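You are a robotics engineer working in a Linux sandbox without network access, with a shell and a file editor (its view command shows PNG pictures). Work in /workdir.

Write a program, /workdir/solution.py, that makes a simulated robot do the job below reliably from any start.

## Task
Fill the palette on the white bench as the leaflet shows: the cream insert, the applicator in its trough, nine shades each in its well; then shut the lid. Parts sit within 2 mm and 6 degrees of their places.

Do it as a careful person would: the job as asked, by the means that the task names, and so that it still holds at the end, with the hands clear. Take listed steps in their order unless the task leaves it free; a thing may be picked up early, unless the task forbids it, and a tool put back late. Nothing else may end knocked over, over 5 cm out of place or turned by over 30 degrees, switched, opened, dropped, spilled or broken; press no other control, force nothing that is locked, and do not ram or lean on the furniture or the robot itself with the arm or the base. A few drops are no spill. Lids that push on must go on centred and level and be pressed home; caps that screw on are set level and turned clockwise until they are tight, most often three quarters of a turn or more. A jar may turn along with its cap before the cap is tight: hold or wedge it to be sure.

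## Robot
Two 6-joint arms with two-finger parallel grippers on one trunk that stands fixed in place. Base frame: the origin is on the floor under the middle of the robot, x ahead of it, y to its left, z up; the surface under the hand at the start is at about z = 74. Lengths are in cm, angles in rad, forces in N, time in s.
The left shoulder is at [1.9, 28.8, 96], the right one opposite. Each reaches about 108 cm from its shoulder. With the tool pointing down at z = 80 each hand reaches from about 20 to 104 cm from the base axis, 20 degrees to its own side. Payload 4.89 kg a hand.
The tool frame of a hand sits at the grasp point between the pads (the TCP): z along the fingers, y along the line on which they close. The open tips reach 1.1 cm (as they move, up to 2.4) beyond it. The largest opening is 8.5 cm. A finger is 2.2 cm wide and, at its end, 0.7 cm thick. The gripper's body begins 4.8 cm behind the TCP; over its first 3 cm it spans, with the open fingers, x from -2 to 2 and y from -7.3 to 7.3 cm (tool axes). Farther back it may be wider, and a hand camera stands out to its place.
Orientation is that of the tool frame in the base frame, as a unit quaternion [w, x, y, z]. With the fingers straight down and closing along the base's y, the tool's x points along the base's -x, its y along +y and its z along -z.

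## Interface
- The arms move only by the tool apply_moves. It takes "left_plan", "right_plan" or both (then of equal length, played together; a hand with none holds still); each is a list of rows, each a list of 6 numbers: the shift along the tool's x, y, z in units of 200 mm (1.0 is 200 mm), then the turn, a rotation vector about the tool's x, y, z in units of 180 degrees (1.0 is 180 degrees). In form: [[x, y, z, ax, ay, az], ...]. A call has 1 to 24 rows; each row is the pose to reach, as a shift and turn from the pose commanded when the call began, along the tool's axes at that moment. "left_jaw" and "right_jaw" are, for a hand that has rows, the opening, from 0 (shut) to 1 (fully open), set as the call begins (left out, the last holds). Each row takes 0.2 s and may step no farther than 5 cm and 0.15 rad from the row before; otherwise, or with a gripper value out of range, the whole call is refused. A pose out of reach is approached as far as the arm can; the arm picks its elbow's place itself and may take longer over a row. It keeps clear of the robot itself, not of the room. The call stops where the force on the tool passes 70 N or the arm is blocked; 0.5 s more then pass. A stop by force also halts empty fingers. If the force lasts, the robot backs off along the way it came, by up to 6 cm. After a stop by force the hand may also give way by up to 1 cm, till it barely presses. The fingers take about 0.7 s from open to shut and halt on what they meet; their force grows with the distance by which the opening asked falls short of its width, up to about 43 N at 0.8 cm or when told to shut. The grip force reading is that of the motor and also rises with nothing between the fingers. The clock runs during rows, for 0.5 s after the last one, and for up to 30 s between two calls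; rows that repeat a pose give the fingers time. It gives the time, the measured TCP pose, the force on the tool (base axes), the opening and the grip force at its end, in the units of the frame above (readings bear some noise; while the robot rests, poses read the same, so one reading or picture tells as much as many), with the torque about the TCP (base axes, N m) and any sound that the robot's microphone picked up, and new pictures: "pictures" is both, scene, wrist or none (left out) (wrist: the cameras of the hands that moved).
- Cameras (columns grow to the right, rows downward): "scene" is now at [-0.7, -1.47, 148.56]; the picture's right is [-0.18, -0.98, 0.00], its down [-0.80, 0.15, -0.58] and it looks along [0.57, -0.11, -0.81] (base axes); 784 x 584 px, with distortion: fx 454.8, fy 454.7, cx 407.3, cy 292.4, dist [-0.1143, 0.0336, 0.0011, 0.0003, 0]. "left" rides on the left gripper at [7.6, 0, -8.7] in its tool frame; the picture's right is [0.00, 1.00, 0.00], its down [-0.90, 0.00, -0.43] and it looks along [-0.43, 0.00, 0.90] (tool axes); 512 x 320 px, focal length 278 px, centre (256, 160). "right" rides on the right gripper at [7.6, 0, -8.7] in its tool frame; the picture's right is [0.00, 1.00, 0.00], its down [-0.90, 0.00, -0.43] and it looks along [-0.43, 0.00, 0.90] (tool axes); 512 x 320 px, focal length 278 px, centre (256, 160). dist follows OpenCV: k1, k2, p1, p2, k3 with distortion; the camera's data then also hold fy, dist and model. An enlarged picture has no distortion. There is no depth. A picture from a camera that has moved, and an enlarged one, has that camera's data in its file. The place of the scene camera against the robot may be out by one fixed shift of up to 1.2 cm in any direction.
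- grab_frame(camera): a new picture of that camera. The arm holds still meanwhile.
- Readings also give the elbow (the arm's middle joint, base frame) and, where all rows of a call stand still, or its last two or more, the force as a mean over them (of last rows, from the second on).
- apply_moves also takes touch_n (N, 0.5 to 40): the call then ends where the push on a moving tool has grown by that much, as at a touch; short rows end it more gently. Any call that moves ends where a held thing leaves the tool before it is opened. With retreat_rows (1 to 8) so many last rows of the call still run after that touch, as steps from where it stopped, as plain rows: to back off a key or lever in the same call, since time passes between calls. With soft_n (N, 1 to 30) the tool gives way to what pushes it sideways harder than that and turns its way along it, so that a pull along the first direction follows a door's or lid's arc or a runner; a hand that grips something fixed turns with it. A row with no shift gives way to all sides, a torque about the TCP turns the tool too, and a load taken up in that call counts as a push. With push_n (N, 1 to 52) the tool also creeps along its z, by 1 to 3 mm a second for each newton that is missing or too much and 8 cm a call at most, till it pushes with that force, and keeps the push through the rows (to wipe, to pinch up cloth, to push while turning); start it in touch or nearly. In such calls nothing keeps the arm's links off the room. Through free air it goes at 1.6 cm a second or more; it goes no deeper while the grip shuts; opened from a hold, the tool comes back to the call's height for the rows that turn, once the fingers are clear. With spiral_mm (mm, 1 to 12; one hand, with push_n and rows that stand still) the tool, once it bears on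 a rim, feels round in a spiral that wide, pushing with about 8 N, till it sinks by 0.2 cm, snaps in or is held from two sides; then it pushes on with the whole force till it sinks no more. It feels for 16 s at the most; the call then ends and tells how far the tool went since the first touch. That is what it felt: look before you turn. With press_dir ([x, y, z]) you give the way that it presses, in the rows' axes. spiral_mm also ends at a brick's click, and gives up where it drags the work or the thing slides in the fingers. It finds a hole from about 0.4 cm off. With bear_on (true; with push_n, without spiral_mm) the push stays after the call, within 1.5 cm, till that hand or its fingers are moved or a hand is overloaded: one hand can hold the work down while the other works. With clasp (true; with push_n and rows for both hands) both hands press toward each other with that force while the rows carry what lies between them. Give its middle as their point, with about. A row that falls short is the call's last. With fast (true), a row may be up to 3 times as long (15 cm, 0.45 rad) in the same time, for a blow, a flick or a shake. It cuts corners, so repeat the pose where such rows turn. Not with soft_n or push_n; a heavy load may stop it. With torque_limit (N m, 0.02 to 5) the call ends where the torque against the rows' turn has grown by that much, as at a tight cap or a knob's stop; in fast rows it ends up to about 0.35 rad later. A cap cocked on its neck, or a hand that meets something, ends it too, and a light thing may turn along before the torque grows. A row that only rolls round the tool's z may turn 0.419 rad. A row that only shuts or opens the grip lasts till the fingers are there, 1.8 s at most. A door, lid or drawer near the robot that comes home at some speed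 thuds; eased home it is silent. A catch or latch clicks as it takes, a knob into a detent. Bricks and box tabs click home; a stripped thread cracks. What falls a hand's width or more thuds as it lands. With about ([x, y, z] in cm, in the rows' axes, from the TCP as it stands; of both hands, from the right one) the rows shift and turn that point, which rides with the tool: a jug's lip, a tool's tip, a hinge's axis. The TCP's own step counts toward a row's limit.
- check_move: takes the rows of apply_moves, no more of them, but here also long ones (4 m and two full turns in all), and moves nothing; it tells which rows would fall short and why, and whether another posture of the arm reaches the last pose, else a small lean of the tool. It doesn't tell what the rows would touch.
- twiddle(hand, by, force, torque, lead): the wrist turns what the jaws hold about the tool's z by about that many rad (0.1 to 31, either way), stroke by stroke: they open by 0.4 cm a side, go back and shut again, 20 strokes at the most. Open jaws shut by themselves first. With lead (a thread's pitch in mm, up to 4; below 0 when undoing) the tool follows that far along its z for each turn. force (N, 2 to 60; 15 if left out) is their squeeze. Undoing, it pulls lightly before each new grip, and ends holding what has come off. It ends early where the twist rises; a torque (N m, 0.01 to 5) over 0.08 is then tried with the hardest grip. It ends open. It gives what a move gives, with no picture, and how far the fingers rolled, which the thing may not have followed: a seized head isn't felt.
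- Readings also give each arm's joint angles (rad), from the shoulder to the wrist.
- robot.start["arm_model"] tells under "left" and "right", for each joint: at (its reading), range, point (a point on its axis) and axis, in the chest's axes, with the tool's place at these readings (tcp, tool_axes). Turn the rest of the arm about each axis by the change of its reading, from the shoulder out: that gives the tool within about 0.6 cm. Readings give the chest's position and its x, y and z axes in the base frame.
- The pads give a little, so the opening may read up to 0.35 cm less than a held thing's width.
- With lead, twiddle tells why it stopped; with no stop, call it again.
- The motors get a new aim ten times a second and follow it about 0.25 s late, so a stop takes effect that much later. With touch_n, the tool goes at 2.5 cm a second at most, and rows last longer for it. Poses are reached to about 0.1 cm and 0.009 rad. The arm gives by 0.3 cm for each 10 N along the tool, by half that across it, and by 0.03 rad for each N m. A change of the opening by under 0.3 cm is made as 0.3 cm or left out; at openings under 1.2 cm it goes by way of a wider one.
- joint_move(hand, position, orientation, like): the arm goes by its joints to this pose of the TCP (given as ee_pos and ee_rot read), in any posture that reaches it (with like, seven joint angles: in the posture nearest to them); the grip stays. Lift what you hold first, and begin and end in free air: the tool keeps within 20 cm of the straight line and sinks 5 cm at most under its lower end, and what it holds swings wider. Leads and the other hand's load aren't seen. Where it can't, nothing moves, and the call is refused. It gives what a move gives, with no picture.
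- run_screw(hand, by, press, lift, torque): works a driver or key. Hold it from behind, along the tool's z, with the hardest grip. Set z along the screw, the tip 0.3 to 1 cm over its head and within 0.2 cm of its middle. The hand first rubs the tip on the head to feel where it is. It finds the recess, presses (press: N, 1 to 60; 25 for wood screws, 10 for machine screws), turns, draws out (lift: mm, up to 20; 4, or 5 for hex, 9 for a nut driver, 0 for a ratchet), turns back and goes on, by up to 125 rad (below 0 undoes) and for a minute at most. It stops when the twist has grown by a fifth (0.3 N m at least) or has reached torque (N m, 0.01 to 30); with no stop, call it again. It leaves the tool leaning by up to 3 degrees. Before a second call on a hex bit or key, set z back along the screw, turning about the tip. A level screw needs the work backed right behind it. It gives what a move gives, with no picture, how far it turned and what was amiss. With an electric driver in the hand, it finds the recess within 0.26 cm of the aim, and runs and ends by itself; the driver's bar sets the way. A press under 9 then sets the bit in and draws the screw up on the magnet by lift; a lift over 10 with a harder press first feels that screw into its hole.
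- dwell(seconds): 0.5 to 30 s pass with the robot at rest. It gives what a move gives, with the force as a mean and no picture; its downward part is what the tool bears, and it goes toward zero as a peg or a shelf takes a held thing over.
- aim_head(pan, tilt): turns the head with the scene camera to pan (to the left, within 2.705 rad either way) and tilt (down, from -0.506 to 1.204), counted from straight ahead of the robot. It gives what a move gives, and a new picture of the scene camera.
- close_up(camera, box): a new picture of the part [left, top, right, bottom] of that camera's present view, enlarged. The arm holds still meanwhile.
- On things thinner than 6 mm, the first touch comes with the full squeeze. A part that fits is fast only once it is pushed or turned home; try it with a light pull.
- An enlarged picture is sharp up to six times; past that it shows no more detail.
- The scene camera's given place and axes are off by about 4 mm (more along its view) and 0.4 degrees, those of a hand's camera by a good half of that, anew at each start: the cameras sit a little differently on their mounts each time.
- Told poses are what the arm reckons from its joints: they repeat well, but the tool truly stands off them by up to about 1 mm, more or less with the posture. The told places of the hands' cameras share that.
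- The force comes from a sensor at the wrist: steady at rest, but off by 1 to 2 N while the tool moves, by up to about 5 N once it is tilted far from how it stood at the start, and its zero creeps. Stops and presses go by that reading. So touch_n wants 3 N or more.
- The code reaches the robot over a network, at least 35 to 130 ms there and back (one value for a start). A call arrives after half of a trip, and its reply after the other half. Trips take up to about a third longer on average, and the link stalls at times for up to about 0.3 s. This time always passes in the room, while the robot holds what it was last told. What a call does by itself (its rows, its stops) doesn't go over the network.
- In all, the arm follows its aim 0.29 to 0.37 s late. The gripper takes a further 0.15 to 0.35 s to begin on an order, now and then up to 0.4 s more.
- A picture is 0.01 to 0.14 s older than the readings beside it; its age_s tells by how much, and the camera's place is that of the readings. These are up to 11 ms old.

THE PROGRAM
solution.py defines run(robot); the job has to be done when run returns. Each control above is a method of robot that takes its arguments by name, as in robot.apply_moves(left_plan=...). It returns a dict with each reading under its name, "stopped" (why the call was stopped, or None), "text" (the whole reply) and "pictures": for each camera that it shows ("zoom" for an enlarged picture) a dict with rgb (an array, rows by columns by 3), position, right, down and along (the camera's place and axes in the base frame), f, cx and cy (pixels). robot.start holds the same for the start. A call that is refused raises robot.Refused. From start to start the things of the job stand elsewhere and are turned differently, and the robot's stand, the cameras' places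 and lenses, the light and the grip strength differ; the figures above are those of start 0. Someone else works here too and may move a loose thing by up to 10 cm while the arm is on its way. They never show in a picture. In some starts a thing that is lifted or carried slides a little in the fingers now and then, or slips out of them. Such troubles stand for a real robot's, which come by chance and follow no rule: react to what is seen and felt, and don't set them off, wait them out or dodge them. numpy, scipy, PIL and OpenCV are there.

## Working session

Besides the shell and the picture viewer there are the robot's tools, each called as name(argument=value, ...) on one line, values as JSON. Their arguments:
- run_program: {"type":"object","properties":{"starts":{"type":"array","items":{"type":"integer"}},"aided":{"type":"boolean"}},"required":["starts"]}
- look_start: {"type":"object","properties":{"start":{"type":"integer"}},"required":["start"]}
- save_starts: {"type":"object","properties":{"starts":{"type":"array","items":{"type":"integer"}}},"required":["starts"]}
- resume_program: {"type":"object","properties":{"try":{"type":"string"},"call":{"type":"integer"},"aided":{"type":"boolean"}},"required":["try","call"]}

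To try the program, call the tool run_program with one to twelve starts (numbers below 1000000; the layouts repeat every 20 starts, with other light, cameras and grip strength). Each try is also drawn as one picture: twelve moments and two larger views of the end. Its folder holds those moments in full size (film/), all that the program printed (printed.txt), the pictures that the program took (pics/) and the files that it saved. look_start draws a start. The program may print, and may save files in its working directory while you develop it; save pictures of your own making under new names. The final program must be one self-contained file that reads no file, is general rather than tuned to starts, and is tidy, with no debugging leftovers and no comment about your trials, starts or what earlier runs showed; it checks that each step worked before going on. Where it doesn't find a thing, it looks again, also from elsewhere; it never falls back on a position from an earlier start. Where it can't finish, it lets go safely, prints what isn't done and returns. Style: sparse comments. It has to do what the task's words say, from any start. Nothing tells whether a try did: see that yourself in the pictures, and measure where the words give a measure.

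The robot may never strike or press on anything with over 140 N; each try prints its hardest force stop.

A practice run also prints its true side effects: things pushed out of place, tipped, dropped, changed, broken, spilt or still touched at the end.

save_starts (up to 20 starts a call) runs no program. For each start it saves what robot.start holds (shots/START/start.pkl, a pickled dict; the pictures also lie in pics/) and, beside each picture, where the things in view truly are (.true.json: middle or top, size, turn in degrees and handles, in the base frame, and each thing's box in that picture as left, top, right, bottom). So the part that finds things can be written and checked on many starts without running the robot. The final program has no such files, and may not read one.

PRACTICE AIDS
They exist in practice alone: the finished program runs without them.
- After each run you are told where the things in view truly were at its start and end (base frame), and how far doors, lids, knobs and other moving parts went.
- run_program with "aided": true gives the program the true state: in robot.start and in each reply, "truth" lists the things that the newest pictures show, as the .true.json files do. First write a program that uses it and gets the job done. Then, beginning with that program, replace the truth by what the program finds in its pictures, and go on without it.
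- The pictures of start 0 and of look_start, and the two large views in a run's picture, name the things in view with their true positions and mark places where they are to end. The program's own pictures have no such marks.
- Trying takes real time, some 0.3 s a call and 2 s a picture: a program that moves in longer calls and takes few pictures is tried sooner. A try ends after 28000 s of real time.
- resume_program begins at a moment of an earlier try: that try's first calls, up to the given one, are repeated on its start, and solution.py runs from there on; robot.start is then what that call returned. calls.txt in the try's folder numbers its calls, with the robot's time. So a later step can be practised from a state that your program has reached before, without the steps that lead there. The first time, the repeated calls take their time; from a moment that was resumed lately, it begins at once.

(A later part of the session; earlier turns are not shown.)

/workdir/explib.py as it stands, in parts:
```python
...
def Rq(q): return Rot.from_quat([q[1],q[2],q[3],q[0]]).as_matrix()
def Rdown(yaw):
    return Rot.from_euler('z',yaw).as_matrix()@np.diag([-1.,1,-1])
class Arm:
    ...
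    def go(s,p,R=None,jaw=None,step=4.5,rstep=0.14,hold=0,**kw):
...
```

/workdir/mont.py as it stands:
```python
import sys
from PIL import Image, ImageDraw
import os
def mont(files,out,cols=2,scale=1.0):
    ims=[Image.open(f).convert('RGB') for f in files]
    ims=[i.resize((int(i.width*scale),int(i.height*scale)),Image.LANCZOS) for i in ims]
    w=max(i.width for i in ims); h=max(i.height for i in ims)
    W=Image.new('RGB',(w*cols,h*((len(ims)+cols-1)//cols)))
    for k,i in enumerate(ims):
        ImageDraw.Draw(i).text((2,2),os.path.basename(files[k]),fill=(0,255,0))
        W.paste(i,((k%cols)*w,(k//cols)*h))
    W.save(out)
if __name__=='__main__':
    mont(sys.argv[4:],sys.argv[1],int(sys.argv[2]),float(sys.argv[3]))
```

View /workdir/pics/a.png

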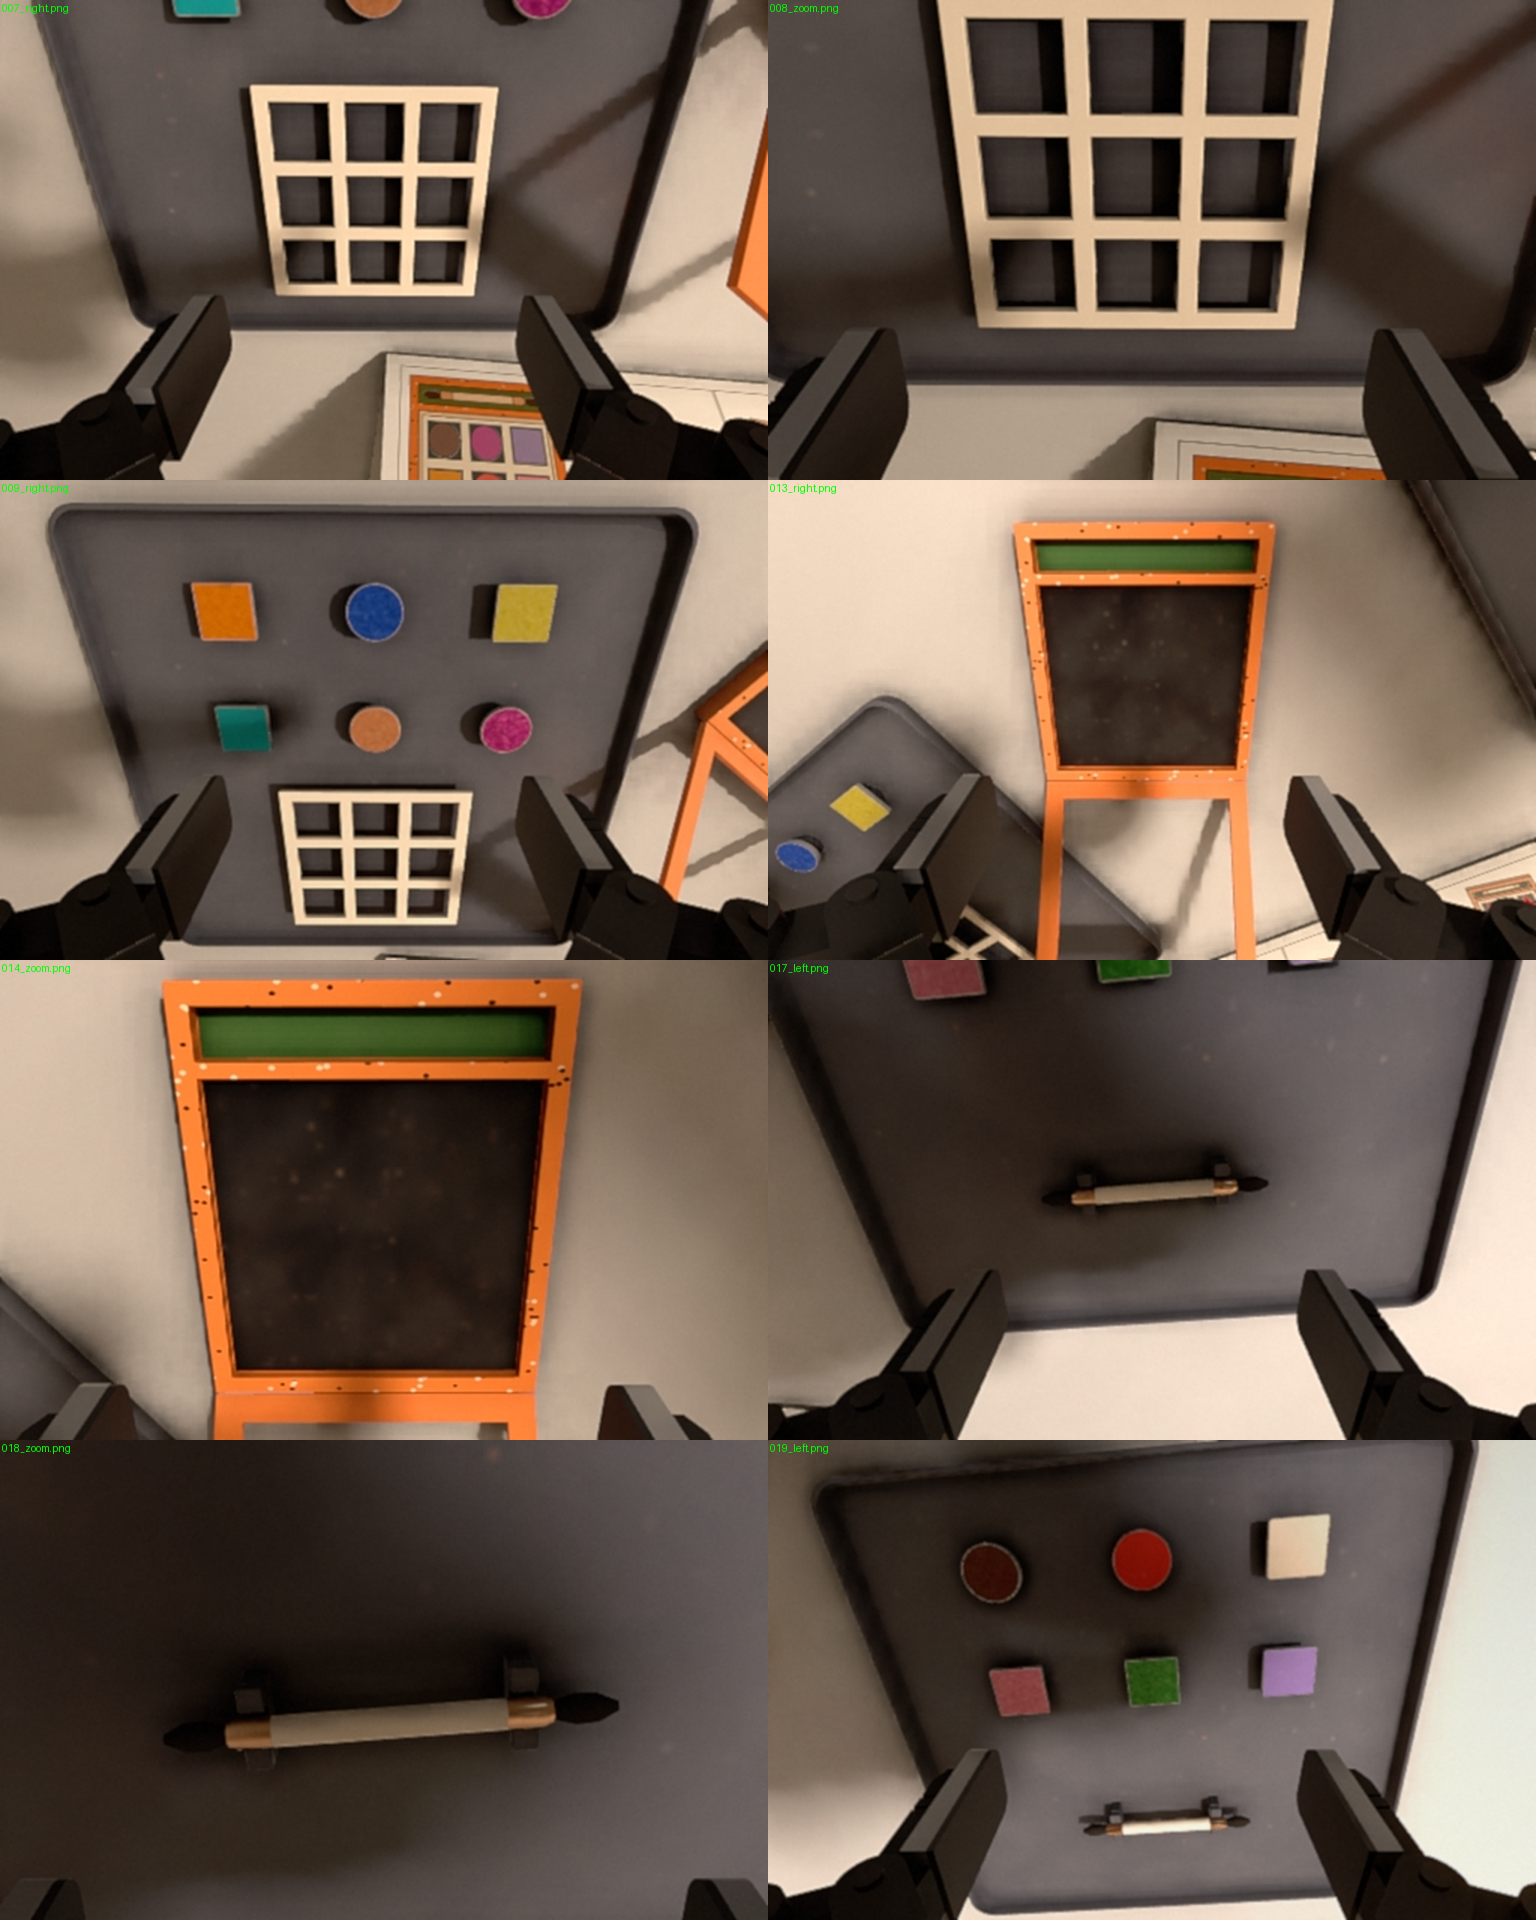

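```bash
cd /workdir; cat explib.py > solution.py; cat >> solution.py <<'EOF'
def probe(A,xy,z0,z1,jaw,R,label):
    n=A.n
    A.go([xy[0],xy[1],z0],R,jaw=jaw,hold=3)
    r=A.go([xy[0],xy[1],z1],R,step=0.1,touch_n=3)
    r2=A.r.dwell(seconds=0.5)
    print(label,'jaw',jaw,'w',r[n+'_gripper_width'],'pos',r[n+'_ee_pos'],r[n+'_contact_force'],r['stopped'],'|',r2[n+'_ee_pos'],r2[n+'_contact_force'])
    A.go([xy[0],xy[1],z0],R)
    return r
def run(robot):
    L=Arm(robot,'left'); R=Arm(robot,'right')
    L.go([50,35,105])
    D=Rdown(0)
    R.go([40,-22,100])
    for jaw in (0,0.1,0.2,0.3,0.4,0.5,0.6,0.8,1.0):
        r=probe(R,[37,-20],77.2 if jaw<0.7 else 76.6,74.9,jaw,D,'table')
    print(r['text'])
    R.go([37,-20,90],jaw=0)
    a=np.radians(-37); Rp=Rdown(a); u=np.array([np.cos(a),np.sin(a)]); v=np.array([-np.sin(a),np.cos(a)]); c=np.array([48,-8.3])
    R.go([48,-8.3,90],Rp)
    probe(R,c+u*1,78.4,76.2,0,Rp,'pocket floor')
    probe(R,c+u*-4.6,78.4,76.2,0,Rp,'wall')
    R.go([48,-8.3,90],Rp,jaw=1)
    for yaw in (0,90,180,-90):
        Ry=Rdown(a+np.radians(yaw if yaw!=180 else 179))
        if yaw==-90: R.go([48,-8.3,92],Rp)
        R.go([48,-8.3,92],Ry)
        R.go([48,-8.3,85],Ry,hold=2,pictures='wrist')
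        robot.close_up(camera='right',box=[96,20,416,220])
        R.go([48,-8.3,92],Ry)
EOF
```

```text
(no output)
```

run_program(starts=[0])

```text
start 0: the program ran to its end; ended at 113 s after 66 calls; force stops 0; side effects: none; picture: runs/003_start0/film.png
truly, at the start (base frame, cm): papaya palette middle [48.0, -8.3, 74.6], turned -127.0 degrees; nine well insert middle [59.9, -35.1, 75.4], turned -90.0 degrees; square ivory matte pan middle [42.1, 27.3, 75.5], turned -85.0 degrees; round peach metallic pan middle [50.5, -35.1, 75.5], turned -90.0 degrees; square lemon shimmer pan middle [44.5, -28.3, 75.5], turned -90.0 degrees; square pink metallic pan middle [49.2, 14.3, 75.5], turned -85.0 degrees; round coral red matte pan middle [42.7, 20.6, 75.5], turned -85.0 degrees; square marigold satin pan middle [44.4, -41.9, 75.5], turned -90.0 degrees; square lilac matte pan middle [48.1, 27.8, 75.5], turned -85.0 degrees; round berry glitter pan middle [50.5, -28.3, 75.5], turned -90.0 degrees; round cocoa satin pan middle [43.2, 13.8, 75.5], turned -85.0 degrees; sponge applicator middle [58.3, 21.8, 75.6], turned -175.0 degrees; square lagoon matte pan middle [50.4, -41.9, 75.5], turned -90.0 degrees; square fern shimmer pan middle [48.6, 21.0, 75.5], turned -85.0 degrees; left eyeshadow tray middle [52.2, 21.3, 74.8], turned -85.0 degrees; right eyeshadow tray middle [54.1, -35.1, 74.6], turned -90.0 degrees
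truly, at the end (base frame, cm): papaya palette middle [48.0, -8.3, 74.6], turned -127.0 degrees; nine well insert middle [59.9, -35.1, 75.4], turned -90.0 degrees; square ivory matte pan middle [42.1, 27.3, 75.5], turned -85.0 degrees; round peach metallic pan middle [50.5, -35.1, 75.5], turned -90.0 degrees; square lemon shimmer pan middle [44.5, -28.3, 75.5], turned -90.0 degrees; square pink metallic pan middle [49.2, 14.3, 75.5], turned -85.0 degrees; round coral red matte pan middle [42.7, 20.6, 75.5], turned -85.0 degrees; square marigold satin pan middle [44.4, -41.9, 75.5], turned -90.0 degrees; square lilac matte pan middle [48.1, 27.8, 75.5], turned -85.0 degrees; round berry glitter pan middle [50.5, -28.3, 75.5], turned -90.0 degrees; round cocoa satin pan middle [43.2, 13.8, 75.5], turned -85.0 degrees; sponge applicator middle [58.3, 21.8, 75.6], turned -175.0 degrees; papaya palette lid middle [58.4, -16.0, 79.7], turned to 140.0 degrees (shut 0.0, open 140.0); round cobalt metallic pan middle [44.5, -35.1, 75.5], turned -90.0 degrees; square fern shimmer pan middle [48.6, 21.0, 75.5], turned -85.0 degrees; right eyeshadow tray middle [54.1, -35.1, 74.6], turned -90.0 degrees
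truly, parts that move: papaya palette lid turns from 0 (shut) to 140 (open) degrees: 140 at the start, 140 to 140 on the way, 140 at the end
hand): the force on the tool changed by as much as was asked; the commanded pose now lies on the row's line, as far along as the tool got | [36.98, -20.05, 76.19] [0.2, -0.1, 0.4]
table jaw 0.6 w 5.08 pos [37.03, -19.98, 76.08] [0.5, -0.2, 0.3] stopped in row 14 (right hand): the force on the tool changed by as much as was asked; the commanded pose now lies on the row's line, as far along as the tool got | [37.03, -19.98, 76.08] [-0.1, 0.0, 0.2]
table jaw 0.8 w 6.8 pos [37.01, -19.99, 75.66] [0.4, 0.3, 0.2] stopped in row 12 (right hand): the force on the tool changed by as much as was asked; the commanded pose now lies on the row's line, as far along as the tool got | [37.01, -19.99, 75.66] [0.1, -0.1, 0.4]
table jaw 1.0 w 8.51 pos [36.99, -19.98, 75.08] [-0.2, -0.2, 1.2] stopped in row 17 (right hand): the force on the tool changed by as much as was asked; the commanded pose now lies on the row's line, as far along as the tool got | [36.99, -19.98, 75.08] [-0.3, -0.3, 0.9]
clock: 65.5
left_ee_pos: [49.99, 34.92, 104.99]
left_ee_rot: [0.0, 0.0, 1.0, 0.0]
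left_contact_force: [-0.3, -0.5, -0.6]
left_wrist_torque: [0.06, -0.06, 0.0]
left_gripper_width: 8.51
left_grip_force: 0.0
left_joint angles: [-0.147, -0.134, 0.0, 1.936, 1.801, 1.571, -0.145]
left_elbow: [0.51, 40.49, 138.11]
right_ee_pos: [36.99, -19.98, 75.08]
right_ee_rot: [0.001, 0.0, 1.0, 0.0]
right_contact_force: [-0.2, -0.2, 1.2]
right_wrist_torque: [0.03, -0.05, 0.0]
right_gripper_width: 8.51
right_grip_force: 0.5
right_joint angles: [0.258, 0.312, 0.0, 2.505, 2.817, 1.571, 0.258]
right_elbow: [18.49, -37.99, 136.39]
right joints allow a turn about the tool's z of: [2.793, -3.316]
chest position: [-0.01, 0.01, 96.01]
chest axes: [[1.0, 0.0, 0.0], [0.0, 1.0, 0.0], [0.0, 0.0, 1.0]]
head pan, tilt: [-0.183, 0.949]
stopped in row 17 (right hand): the force on the tool changed by as much as was asked; the commanded pose now lies on the row's line, as far along as the tool got
pocket floor jaw 0 w 0.0 pos [48.83, -8.93, 77.12] [0.0, -0.1, 0.7] stopped in row 16 (right hand): the force on the tool changed by as much as was asked; the commanded pose now lies on the row's line, as far along as the tool got | [48.83, -8.93, 77.13] [0.4, -0.1, 0.4]
wall jaw 0 w 0.0 pos [44.35, -5.48, 77.56] [0.1, 0.1, 0.4] stopped in row 12 (right hand): the force on the tool changed by as much as was asked; the commanded pose now lies on the row's line, as far along as the tool got | [44.35, -5.48, 77.57] [0.5, -0.2, 0.3]
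```

```bash
cd /workdir; grep -E "^(table|pocket|wall)" runs/003_start0/printed.txt | sed 's/stopped in row.*got//' ; P=runs/003_start0/pics; python3 mont.py pics/a.png 2 1.5 $P/0[0-9][0-9]_zoom.png
```

```text
table jaw 0 w 0.0 pos [36.96, -20.04, 76.39] [0.0, -0.1, 0.7]  | [36.95, -20.04, 76.4] [0.2, 0.2, 0.3]
table jaw 0.1 w 0.79 pos [37.05, -19.96, 76.43] [0.4, -0.1, 0.6]  | [37.05, -19.96, 76.43] [0.2, 0.0, 0.0]
table jaw 0.2 w 1.68 pos [36.97, -20.05, 76.44] [0.3, 0.0, 0.4]  | [36.97, -20.05, 76.44] [-0.1, 0.2, 0.5]
table jaw 0.3 w 2.61 pos [36.98, -19.96, 76.4] [0.2, -0.2, 0.5]  | [36.98, -19.95, 76.4] [0.2, -0.2, 0.0]
table jaw 0.4 w 3.4 pos [37.01, -19.97, 76.31] [0.3, -0.1, 0.5]  | [37.0, -19.97, 76.31] [0.2, -0.5, 0.3]
table jaw 0.5 w 4.29 pos [36.98, -20.06, 76.19] [0.1, -0.1, 0.4]  | [36.98, -20.05, 76.19] [0.2, -0.1, 0.4]
table jaw 0.6 w 5.08 pos [37.03, -19.98, 76.08] [0.5, -0.2, 0.3]  | [37.03, -19.98, 76.08] [-0.1, 0.0, 0.2]
table jaw 0.8 w 6.8 pos [37.01, -19.99, 75.66] [0.4, 0.3, 0.2]  | [37.01, -19.99, 75.66] [0.1, -0.1, 0.4]
table jaw 1.0 w 8.51 pos [36.99, -19.98, 75.08] [-0.2, -0.2, 1.2]  | [36.99, -19.98, 75.08] [-0.3, -0.3, 0.9]
pocket floor jaw 0 w 0.0 pos [48.83, -8.93, 77.12] [0.0, -0.1, 0.7]  | [48.83, -8.93, 77.13] [0.4, -0.1, 0.4]
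wall jaw 0 w 0.0 pos [44.35, -5.48, 77.56] [0.1, 0.1, 0.4]  | [44.35, -5.48, 77.57] [0.5, -0.2, 0.3]
```

View /workdir/pics/a.png

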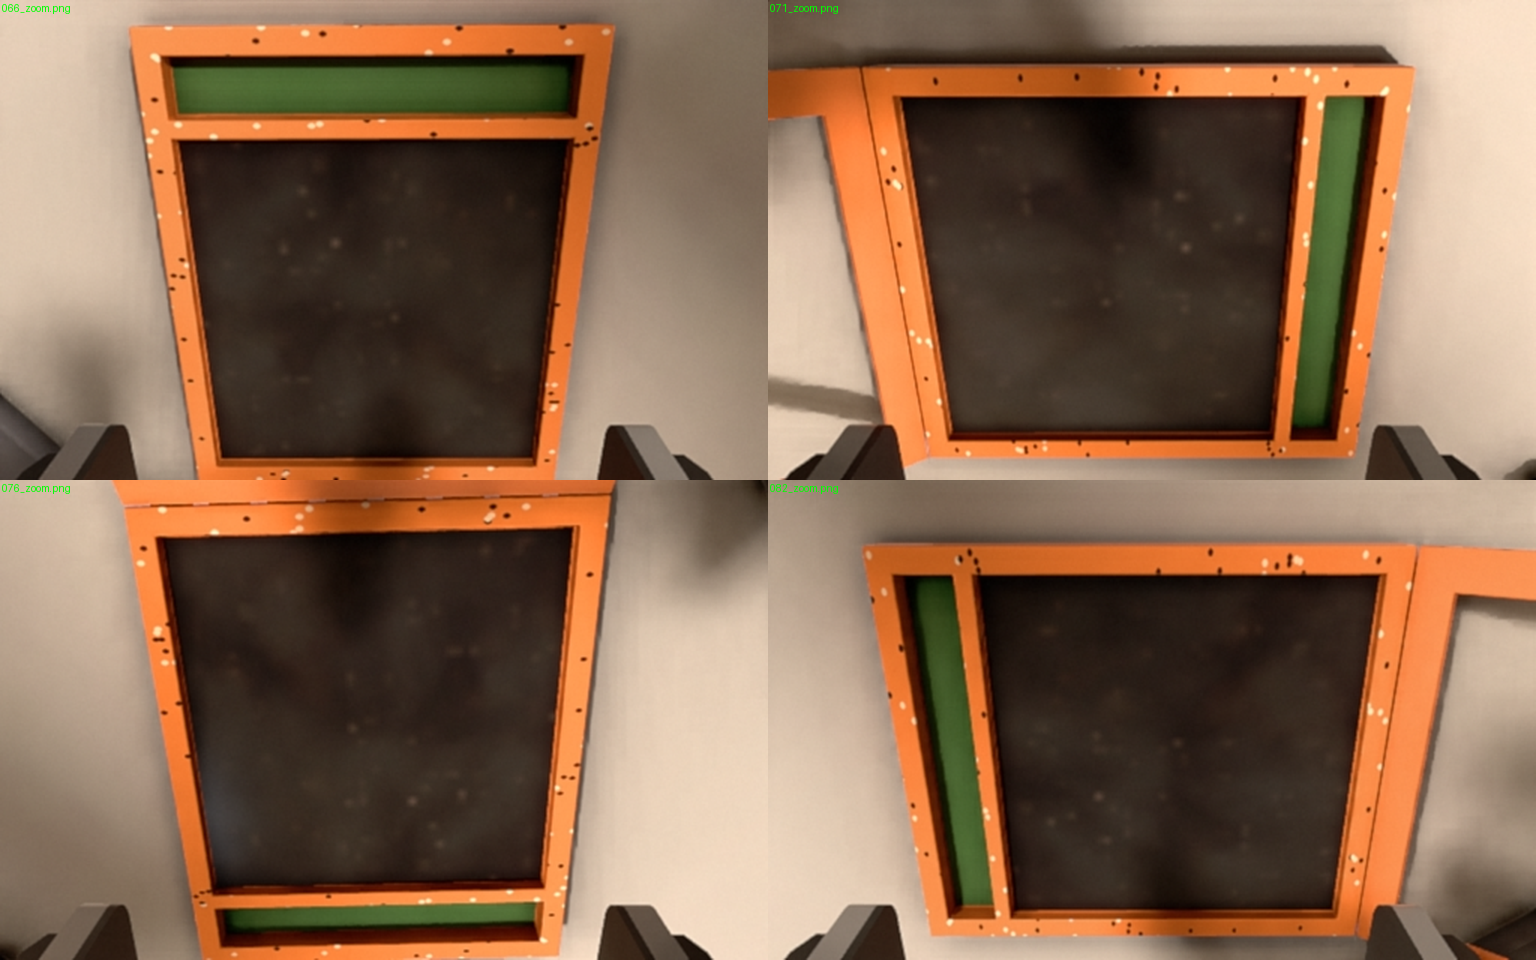

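```bash
cd /workdir; cat > vt.py <<'EOF'
import numpy as np, cv2, json
from PIL import Image
def load(p):
    d=json.load(open(p.replace('.png','.json')))
    d={k:(np.array(v,float) if isinstance(v,list) else v) for k,v in d.items()}
    d['rgb']=np.array(Image.open(p).convert('RGB')); return d
def proj(c,P,half=0.0):
    Q=np.asarray(P,float)-c['position']
    x=Q@c['right']/(Q@c['along']); y=Q@c['down']/(Q@c['along'])
    if 'dist' in c:
        k1,k2,p1,p2,k3=c['dist']; r2=x*x+y*y; g=1+r2*(k1+r2*(k2+r2*k3))
        x,y=x*g+2*p1*x*y+p2*(r2+2*x*x), y*g+p1*(r2+2*y*y)+2*p2*x*y
    return np.stack([c['f']*x+c['cx']-half,c.get('fy',c['f'])*y+c['cy']-half],-1)
def rect(c,cen,yaw,z,hw,hh,ppc,half=0.5):
    u=np.array([np.cos(yaw),np.sin(yaw),0]); v=np.array([-np.sin(yaw),np.cos(yaw),0])
    a=(np.arange(int(2*hw*ppc))+.5)/ppc-hw; b=hh-(np.arange(int(2*hh*ppc))+.5)/ppc
    P=np.array([cen[0],cen[1],z])+a[None,:,None]*u+b[:,None,None]*v
    m=proj(c,P,half).astype(np.float32)
    return cv2.remap(c['rgb'],m[...,0],m[...,1],cv2.INTER_LINEAR),a,b
def peaks(x,prof,thr):
    g=np.linalg.norm(np.gradient(prof,axis=0),axis=1); out=[]
    for i in range(1,len(g)-1):
        if g[i]>thr and g[i]>=g[i-1] and g[i]>g[i+1]:
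            d=0.5*(g[i-1]-g[i+1])/(g[i-1]-2*g[i]+g[i+1]); out.append((round(x[i]+d*(x[1]-x[0]),3),int(g[i])))
    return out
EOF
python3 -c "
from vt import *
import glob
for f in sorted(glob.glob('runs/003_start0/pics/0*zoom.png')):
    c=load(f); im,a,b=rect(c,[48,-8.3],np.radians(-127),75.2,8,8.5,50); im=im.astype(float)
    print(f); print(' u',[(float(p),q) for p,q in peaks(a,im[300:550].mean(0),5)]); print(' u trough',[(float(p),q) for p,q in peaks(a,im[695:715].mean(0),5)]); print(' v',[(float(p),q) for p,q in peaks(b,im[:,300:500].mean(1),5)])
for f in ['runs/002_start0/pics/007_right.png','runs/002_start0/pics/008_zoom.png']:
    c=load(f); im,a,b=rect(c,[59.9,-35.1],np.radians(-90),75.58,7,7,50); im=im.astype(float)
    print(f); print(' u',[(float(p),q) for p,q in peaks(a,im[320:380].mean(0),8)]); print(' v',[(float(p),q) for p,q in peaks(b,im[:,320:380].mean(1),8)])
"

```

```text
runs/003_start0/pics/066_zoom.png
 u [(-5.719, 14), (-5.049, 34), (-4.935, 7), (-4.857, 13), (5.55, 34), (5.644, 12), (5.747, 28), (6.423, 26), (6.529, 22)]
 u trough [(-5.703, 21), (-5.018, 35), (-4.847, 5), (5.504, 20), (5.792, 33), (6.008, 11), (6.158, 11), (6.469, 30), (6.577, 27)]
 v [(6.663, 60), (6.105, 15), (5.863, 9), (5.74, 18), (-4.617, 50), (-5.106, 31), (-5.268, 19), (-6.393, 22), (-6.672, 55), (-7.373, 22), (-7.937, 112)]
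runs/003_start0/pics/071_zoom.png
 u [(-6.535, 80), (-5.617, 11), (-4.951, 32), (-4.721, 10), (-4.599, 11), (5.766, 53), (6.473, 15), (6.557, 37), (6.738, 5), (6.987, 24)]
 u trough [(-6.496, 66), (-5.576, 13), (-4.915, 29), (5.812, 65), (6.498, 29), (6.594, 38), (6.761, 7), (7.019, 35)]
 v [(7.55, 29), (7.467, 28), (6.804, 29), (6.691, 12), (6.593, 37), (-3.728, 5), (-3.82, 13), (-3.979, 38), (-4.459, 36), (-5.515, 16), (-5.736, 7), (-6.032, 42), (-6.693, 13)]
runs/003_start0/pics/076_zoom.png
 u [(-6.334, 15), (-5.653, 34), (-5.518, 9), (-5.446, 7), (4.958, 40), (5.047, 15), (5.14, 28), (5.819, 34), (5.971, 27)]
 u trough [(-6.293, 13), (-5.606, 29), (5.029, 15), (5.163, 33), (5.854, 13), (7.192, 54)]
 v [(7.993, 57), (7.574, 24), (7.496, 18), (6.813, 39), (-3.606, 11), (-3.922, 33), (-4.415, 27), (-5.178, 15), (-5.972, 32), (-6.63, 78)]
runs/003_start0/pics/082_zoom.png
 u [(-7.91, 109), (-6.462, 13), (-6.41, 15), (-5.707, 46), (4.676, 19), (4.805, 6), (5.031, 22), (5.694, 9), (6.689, 86)]
 u trough [(-7.876, 78), (-6.445, 21), (-5.666, 44), (4.483, 12), (4.597, 10), (5.064, 30), (5.298, 8), (5.427, 8), (5.728, 9), (6.719, 108)]
 v [(8.317, 20), (8.1, 17), (8.016, 16), (6.915, 28), (6.832, 30), (6.178, 25), (6.071, 17), (5.974, 40), (-4.422, 14), (-4.601, 36), (-5.083, 33), (-6.072, 16), (-6.357, 8), (-6.66, 36), (-7.318, 13)]
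runs/002_start0/pics/007_right.png
 u [(-5.009, 38), (-4.285, 31), (-1.639, 41), (-0.962, 39), (-0.162, 8), (-0.106, 10), (1.661, 41), (2.392, 41), (3.063, 10), (4.999, 37), (5.741, 40), (6.228, 10)]
 v [(5.068, 19), (4.959, 30), (4.2, 27), (4.1, 18), (1.642, 35), (1.557, 8), (0.9, 31), (0.819, 17), (-1.579, 14), (-1.66, 37), (-1.72, 33), (-2.3, 33), (-2.38, 39), (-4.986, 47), (-5.722, 41)]
runs/002_start0/pics/008_zoom.png
 u [(-4.966, 54), (-4.31, 34), (-3.264, 8), (-1.615, 55), (-0.961, 52), (-0.091, 16), (1.702, 57), (2.386, 55), (3.082, 10), (5.019, 42), (5.735, 56), (6.256, 13)]
 v [(4.959, 43), (4.306, 34), (4.138, 23), (3.906, 8), (1.646, 47), (0.981, 31), (0.838, 32), (-1.679, 54), (-2.385, 43), (-5.018, 62), (-5.515, 138)]
```

```bash
cd /workdir; cat explib.py > solution.py; cat >> solution.py <<'EOF'
def boxat(A,P,half):
    cam=A.p+A.R@np.array([7.6,0,-8.7]); ax=A.R@np.array([[0,1,0],[-.9026,0,-.4305],[-.4305,0,.9026]]).T
    q=ax.T@(np.array(P)-cam); u=256+278.3*q[0]/q[2]; v=160+278.3*q[1]/q[2]; h=half*278.3/q[2]
    b=[u-h*1.6,v-h,u+h*1.6,v+h]
    return [int(max(0,b[0])),int(max(0,b[1])),int(min(512,b[2])),int(min(320,b[3]))]
log=[]
def snap(A,P,half,tag):
    r=A.r.close_up(camera=A.n,box=boxat(A,P,half)); p=r['pictures']['zoom']
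    log.append(dict(tag=tag,pic=p,pos=A.last[A.n+'_ee_pos'],rot=A.last[A.n+'_ee_rot'],keys=list(r.keys())))
def run(robot):
    L=Arm(robot,'left'); R=Arm(robot,'right')
    L.go([50,35,105])
    for (dx,dy,z,yaw) in [(0,0,86,0),(3,6,86,0),(3,-6,86,0),(0,0,96,0),(0,0,88,-70),(-3,0,88,70),(2,0,82,0)]:
        R.go([59.9+dx,-35.1+dy,z],Rdown(np.radians(yaw)),hold=2); snap(R,[59.9,-35.1,75.6],6.5,'insert')
    for (dx,dy,z,yaw) in [(0,0,80,0),(0,0,77,0),(4,0,80,0)]:
        R.go([44.5+dx,-41.9+dy,z],Rdown(np.radians(yaw)),hold=2); snap(R,[44.4,-41.9,75.6],2,'marigold')
    R.go([44.5,-41.9,80]); R.go([44.5,-35.1,80]);
    for (dx,dy,z,yaw) in [(0,0,80,0),(-4,0,78,0)]:
        R.go([50.5+dx,-35.1+dy,z],Rdown(np.radians(yaw)),hold=2); snap(R,[50.5,-35.1,75.6],2,'peach')
    R.go([50,-35,96])
    a=np.radians(-37)
    for (dx,dy,z,yaw) in [(0,0,96,0),(0,0,86,0),(3,6,87,0),(-3,-6,87,0),(0,0,87,90),(0,0,87,-90)]:
        R.go([48+dx,-8.3+dy,z],Rdown(a+np.radians(yaw)),hold=2) if yaw!=-90 else (R.go([48,-8.3,z],Rdown(a)),R.go([48+dx,-8.3+dy,z],Rdown(a+np.radians(yaw)),hold=2))
        snap(R,[48,-8.3,75.2],7.5,'palette')
    R.go([48,-8.3,80],Rdown(a),hold=2)
    p0=R.p.copy()
    for d in [(0,0,0),(0,0,0),(.02,0,0),(.04,0,0),(.08,0,0),(.08,.03,0),(.08,.06,0),(.08,.06,-.3),(.08,.06,-.6),(0,0,-.6),(0,0,0),(0,0,-.5),(0,0,0),(1,0,0),(0,0,0),(0,1,0),(0,0,0)]:
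        r=R.go(p0+d); e=np.array(r['right_ee_pos'])-R.p; er=Rot.from_matrix(Rq(r['right_ee_rot'])@R.R.T).as_rotvec()
        r=robot.dwell(seconds=1); e2=np.array(r['right_ee_pos'])-R.p
        print(d,e.round(3),er.round(4),e2.round(3))
    print(log[-1]['keys'], r['right_ee_rot'])
    pickle.dump(log,open('log.pkl','wb'))
EOF
```

```text
(no output)
```

run_program(starts=[0])

```text
start 0: the program ran to its end; ended at 98 s after 76 calls; force stops 0; side effects: none; picture: runs/004_start0/film.png
truly, at the start (base frame, cm): papaya palette middle [48.0, -8.3, 74.6], turned -127.0 degrees; nine well insert middle [59.9, -35.1, 75.4], turned -90.0 degrees; square ivory matte pan middle [42.1, 27.3, 75.5], turned -85.0 degrees; round peach metallic pan middle [50.5, -35.1, 75.5], turned -90.0 degrees; square lemon shimmer pan middle [44.5, -28.3, 75.5], turned -90.0 degrees; square pink metallic pan middle [49.2, 14.3, 75.5], turned -85.0 degrees; round coral red matte pan middle [42.7, 20.6, 75.5], turned -85.0 degrees; square marigold satin pan middle [44.4, -41.9, 75.5], turned -90.0 degrees; square lilac matte pan middle [48.1, 27.8, 75.5], turned -85.0 degrees; round berry glitter pan middle [50.5, -28.3, 75.5], turned -90.0 degrees; round cocoa satin pan middle [43.2, 13.8, 75.5], turned -85.0 degrees; sponge applicator middle [58.3, 21.8, 75.6], turned -175.0 degrees; square lagoon matte pan middle [50.4, -41.9, 75.5], turned -90.0 degrees; square fern shimmer pan middle [48.6, 21.0, 75.5], turned -85.0 degrees; left eyeshadow tray middle [52.2, 21.3, 74.8], turned -85.0 degrees; right eyeshadow tray middle [54.1, -35.1, 74.6], turned -90.0 degrees
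truly, at the end (base frame, cm): papaya palette middle [48.0, -8.3, 74.6], turned -127.0 degrees; nine well insert middle [59.9, -35.1, 75.4], turned -90.0 degrees; square ivory matte pan middle [42.1, 27.3, 75.5], turned -85.0 degrees; round peach metallic pan middle [50.5, -35.1, 75.5], turned -90.0 degrees; square lemon shimmer pan middle [44.5, -28.3, 75.5], turned -90.0 degrees; square pink metallic pan middle [49.2, 14.3, 75.5], turned -85.0 degrees; round coral red matte pan middle [42.7, 20.6, 75.5], turned -85.0 degrees; square marigold satin pan middle [44.4, -41.9, 75.5], turned -90.0 degrees; square lilac matte pan middle [48.1, 27.8, 75.5], turned -85.0 degrees; round berry glitter pan middle [50.5, -28.3, 75.5], turned -90.0 degrees; round cocoa satin pan middle [43.2, 13.8, 75.5], turned -85.0 degrees; sponge applicator middle [58.3, 21.8, 75.6], turned -175.0 degrees; papaya palette lid middle [58.4, -16.0, 79.7], turned to 140.0 degrees (shut 0.0, open 140.0); round cobalt metallic pan middle [44.5, -35.1, 75.5], turned -90.0 degrees; right eyeshadow tray middle [54.1, -35.1, 74.6], turned -90.0 degrees; square fern shimmer pan middle [48.6, 21.0, 75.5], turned -85.0 degrees
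truly, parts that move: papaya palette lid turns from 0 (shut) to 140 (open) degrees: 140 at the start, 140 to 140 on the way, 140 at the end
(0, 0, 0) [ 0.01 -0.03  0.05] [ 0.0032  0.0032 -0.0015] [ 0.01 -0.03  0.05]
(0, 0, 0) [ 0.01 -0.03  0.05] [ 0.0032  0.0032 -0.0015] [ 0.01 -0.03  0.05]
(0.02, 0, 0) [-0.01 -0.03  0.05] [ 0.0032  0.0032 -0.0015] [-0.01 -0.03  0.05]
(0.04, 0, 0) [-0.03 -0.03  0.05] [ 0.0032  0.0032 -0.0015] [-0.03 -0.03  0.05]
(0.08, 0, 0) [ 0.03 -0.04  0.03] [ 0.0032  0.0032 -0.0015] [ 0.03 -0.04  0.03]
(0.08, 0.03, 0) [ 0.03 -0.07  0.03] [ 0.0032  0.0032 -0.0015] [ 0.03 -0.07  0.03]
(0.08, 0.06, 0) [ 0.05 -0.01  0.04] [ 0.0032  0.0032 -0.0015] [0.05 0.   0.04]
(0.08, 0.06, -0.3) [ 0.05 -0.01  0.03] [ 0.0032  0.0032 -0.0015] [ 0.05 -0.01  0.04]
(0.08, 0.06, -0.6) [0.04 0.   0.03] [ 0.0032  0.0032 -0.0015] [0.04 0.   0.03]
(0, 0, -0.6) [ 0.01 -0.03  0.04] [ 0.0032  0.0032 -0.0015] [ 0.   -0.03  0.03]
(0, 0, 0) [ 0.01 -0.03 -0.01] [ 0.0032  0.0032 -0.0015] [ 0.01 -0.02 -0.01]
(0, 0, -0.5) [ 0.02 -0.01 -0.04] [ 0.0013  0.0038 -0.0015] [ 0.02 -0.01 -0.03]
(0, 0, 0) [ 0.   -0.02  0.01] [ 0.0032  0.0032 -0.0015] [ 0.01 -0.01  0.  ]
(1, 0, 0) [-0.04 -0.08 -0.01] [ 0.0013  0.0038 -0.0015] [-0.05 -0.09  0.  ]
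(0, 0, 0) [-0.02 -0.03  0.03] [ 0.0006  0.0019 -0.0015] [-0.03 -0.02  0.02]
(0, 1, 0) [-0.03 -0.03  0.  ] [-0.0013  0.0025 -0.0015] [-0.03 -0.05  0.01]
(0, 0, 0) [-0.01 -0.02  0.01] [ 0.0032  0.0032 -0.0015] [-0.01 -0.01  0.  ]
['stopped', 'text', '1.67 times; it has an f, cx and cy of its own', 'pictures'] [-0.002, 0.318, 0.948, 0.001]
```

```bash
cd /workdir; P=runs/004_start0/pics; ls $P/*zoom.png | tr '\n' ' '; python3 mont.py pics/a.png 3 1.0 $(ls $P/*zoom.png | head -12); python3 -c "
import pickle,numpy as np
from explib import *
log=pickle.load(open('runs/004_start0/log.pkl','rb'))
for l in log[::3]:
    R=Rq(l['rot']); p=l['pic']; print((R.T@(p['position']-l['pos'])).round(2),(R.T@p['right']).round(4),(R.T@p['along']).round(4),p['f'],p['cx'],p['cy'],p['rgb'].shape)
for s in range(0,20,3):
    d=pickle.load(open(f'shots/{s}/start.pkl','rb'))
    for h in ('left','right'):
        R=Rq(d[h+'_ee_rot']); p=d['pictures'][h]; print(s,h,(R.T@(p['position']-d[h+'_ee_pos'])).round(2),(R.T@p['right']).round(4),(R.T@p['along']).round(4),p['f'],p['cx'],p['cy'])
"
```

```text
runs/004_start0/pics/003_zoom.png runs/004_start0/pics/006_zoom.png runs/004_start0/pics/008_zoom.png runs/004_start0/pics/010_zoom.png runs/004_start0/pics/013_zoom.png runs/004_start0/pics/015_zoom.png runs/004_start0/pics/018_zoom.png runs/004_start0/pics/020_zoom.png runs/004_start0/pics/022_zoom.png runs/004_start0/pics/025_zoom.png runs/004_start0/pics/029_zoom.png runs/004_start0/pics/032_zoom.png runs/004_start0/pics/035_zoom.png runs/004_start0/pics/038_zoom.png runs/004_start0/pics/040_zoom.png runs/004_start0/pics/042_zoom.png runs/004_start0/pics/045_zoom.png runs/004_start0/pics/049_zoom.png [ 7.51 -0.03 -8.64] [ 1.4e-03  1.0e+00 -5.0e-04] [-0.4311  0.0011  0.9024] 503.5 256.9 194.4 (320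, 512, 3)
[ 7.51 -0.02 -8.61] [ 1.8e-03  1.0e+00 -4.0e-04] [-0.4307  0.0012  0.9025] 730.0 257.3 301.6 (320, 512, 3)
[ 7.5  -0.   -8.63] [ 1.7e-03  1.0e+00 -4.0e-04] [-0.4299  0.0011  0.9028] 394.7 256.7 196.2 (320, 512, 3)
[ 7.53 -0.03 -8.62] [ 2.4e-03  1.0e+00 -4.0e-04] [-0.4315  0.0013  0.9021] 1071.4 257.9 362.1 (320, 512, 3)
[ 7.48  0.02 -8.64] [ 2.1e-03  1.0e+00 -7.0e-04] [-0.4294  0.0015  0.9032] 636.1 257.1 285.7 (320, 512, 3)
[ 7.5  -0.   -8.61] [ 0.0023  1.     -0.0011] [-0.4296  0.002   0.903 ] 452.1 116.3 225.8 (320, 512, 3)
0 left [ 7.58 -0.01 -8.78] [1.8e-03 1.0e+00 5.0e-04] [-4.302e-01  4.000e-04  9.028e-01] 278.3 256.0 160.0
0 right [ 7.49 -0.04 -8.62] [ 2.e-03  1.e+00 -4.e-04] [-0.4308  0.0012  0.9025] 278.3 256.0 160.0
3 left [ 7.6  -0.02 -8.8 ] [1.e-03 1.e+00 3.e-04] [-4.306e-01  1.000e-04  9.026e-01] 278.3 256.0 160.0
3 right [ 7.47  0.03 -8.63] [-4.e-04  1.e+00  4.e-04] [-4.299e-01 -5.000e-04  9.028e-01] 278.3 256.0 160.0
6 left [ 7.58 -0.04 -8.84] [1.2e-03 1.0e+00 9.0e-04] [-4.305e-01 -4.000e-04  9.027e-01] 278.3 256.0 160.0
6 right [ 7.53  0.09 -8.57] [4.e-04 1.e+00 8.e-04] [-4.294e-01 -6.000e-04  9.031e-01] 278.3 256.0 160.0
9 left [ 7.55  0.03 -8.84] [-5.0e-04  1.0e+00  1.2e-03] [-0.4304 -0.0013  0.9026] 278.3 256.0 160.0
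9 right [ 7.62 -0.06 -8.61] [-5.e-04  1.e+00  8.e-04] [-0.4308 -0.001   0.9024] 278.3 256.0 160.0
12 left [ 7.54  0.02 -8.79] [ 4.0e-04  1.0e+00 -1.1e-03] [-0.4298  0.0012  0.903 ] 278.3 256.0 160.0
12 right [ 7.6  -0.03 -8.63] [-3.0e-04  1.0e+00 -1.1e-03] [-4.301e-01  8.000e-04  9.028e-01] 278.3 256.0 160.0
15 left [ 7.56 -0.04 -8.82] [ 0.e+00  1.e+00 -9.e-04] [-4.309e-01  9.000e-04  9.024e-01] 278.3 256.0 160.0
15 right [ 7.54  0.07 -8.59] [0.e+00 1.e+00 4.e-04] [-4.306e-01 -4.000e-04  9.026e-01] 278.3 256.0 160.0
18 left [ 7.55  0.   -8.8 ] [-6.e-04  1.e+00  4.e-04] [-4.291e-01 -6.000e-04  9.032e-01] 278.3 256.0 160.0
18 right [ 7.62 -0.01 -8.6 ] [-2.9e-03  1.0e+00  4.0e-04] [-0.4295 -0.0016  0.9031] 278.3 256.0 160.0
```

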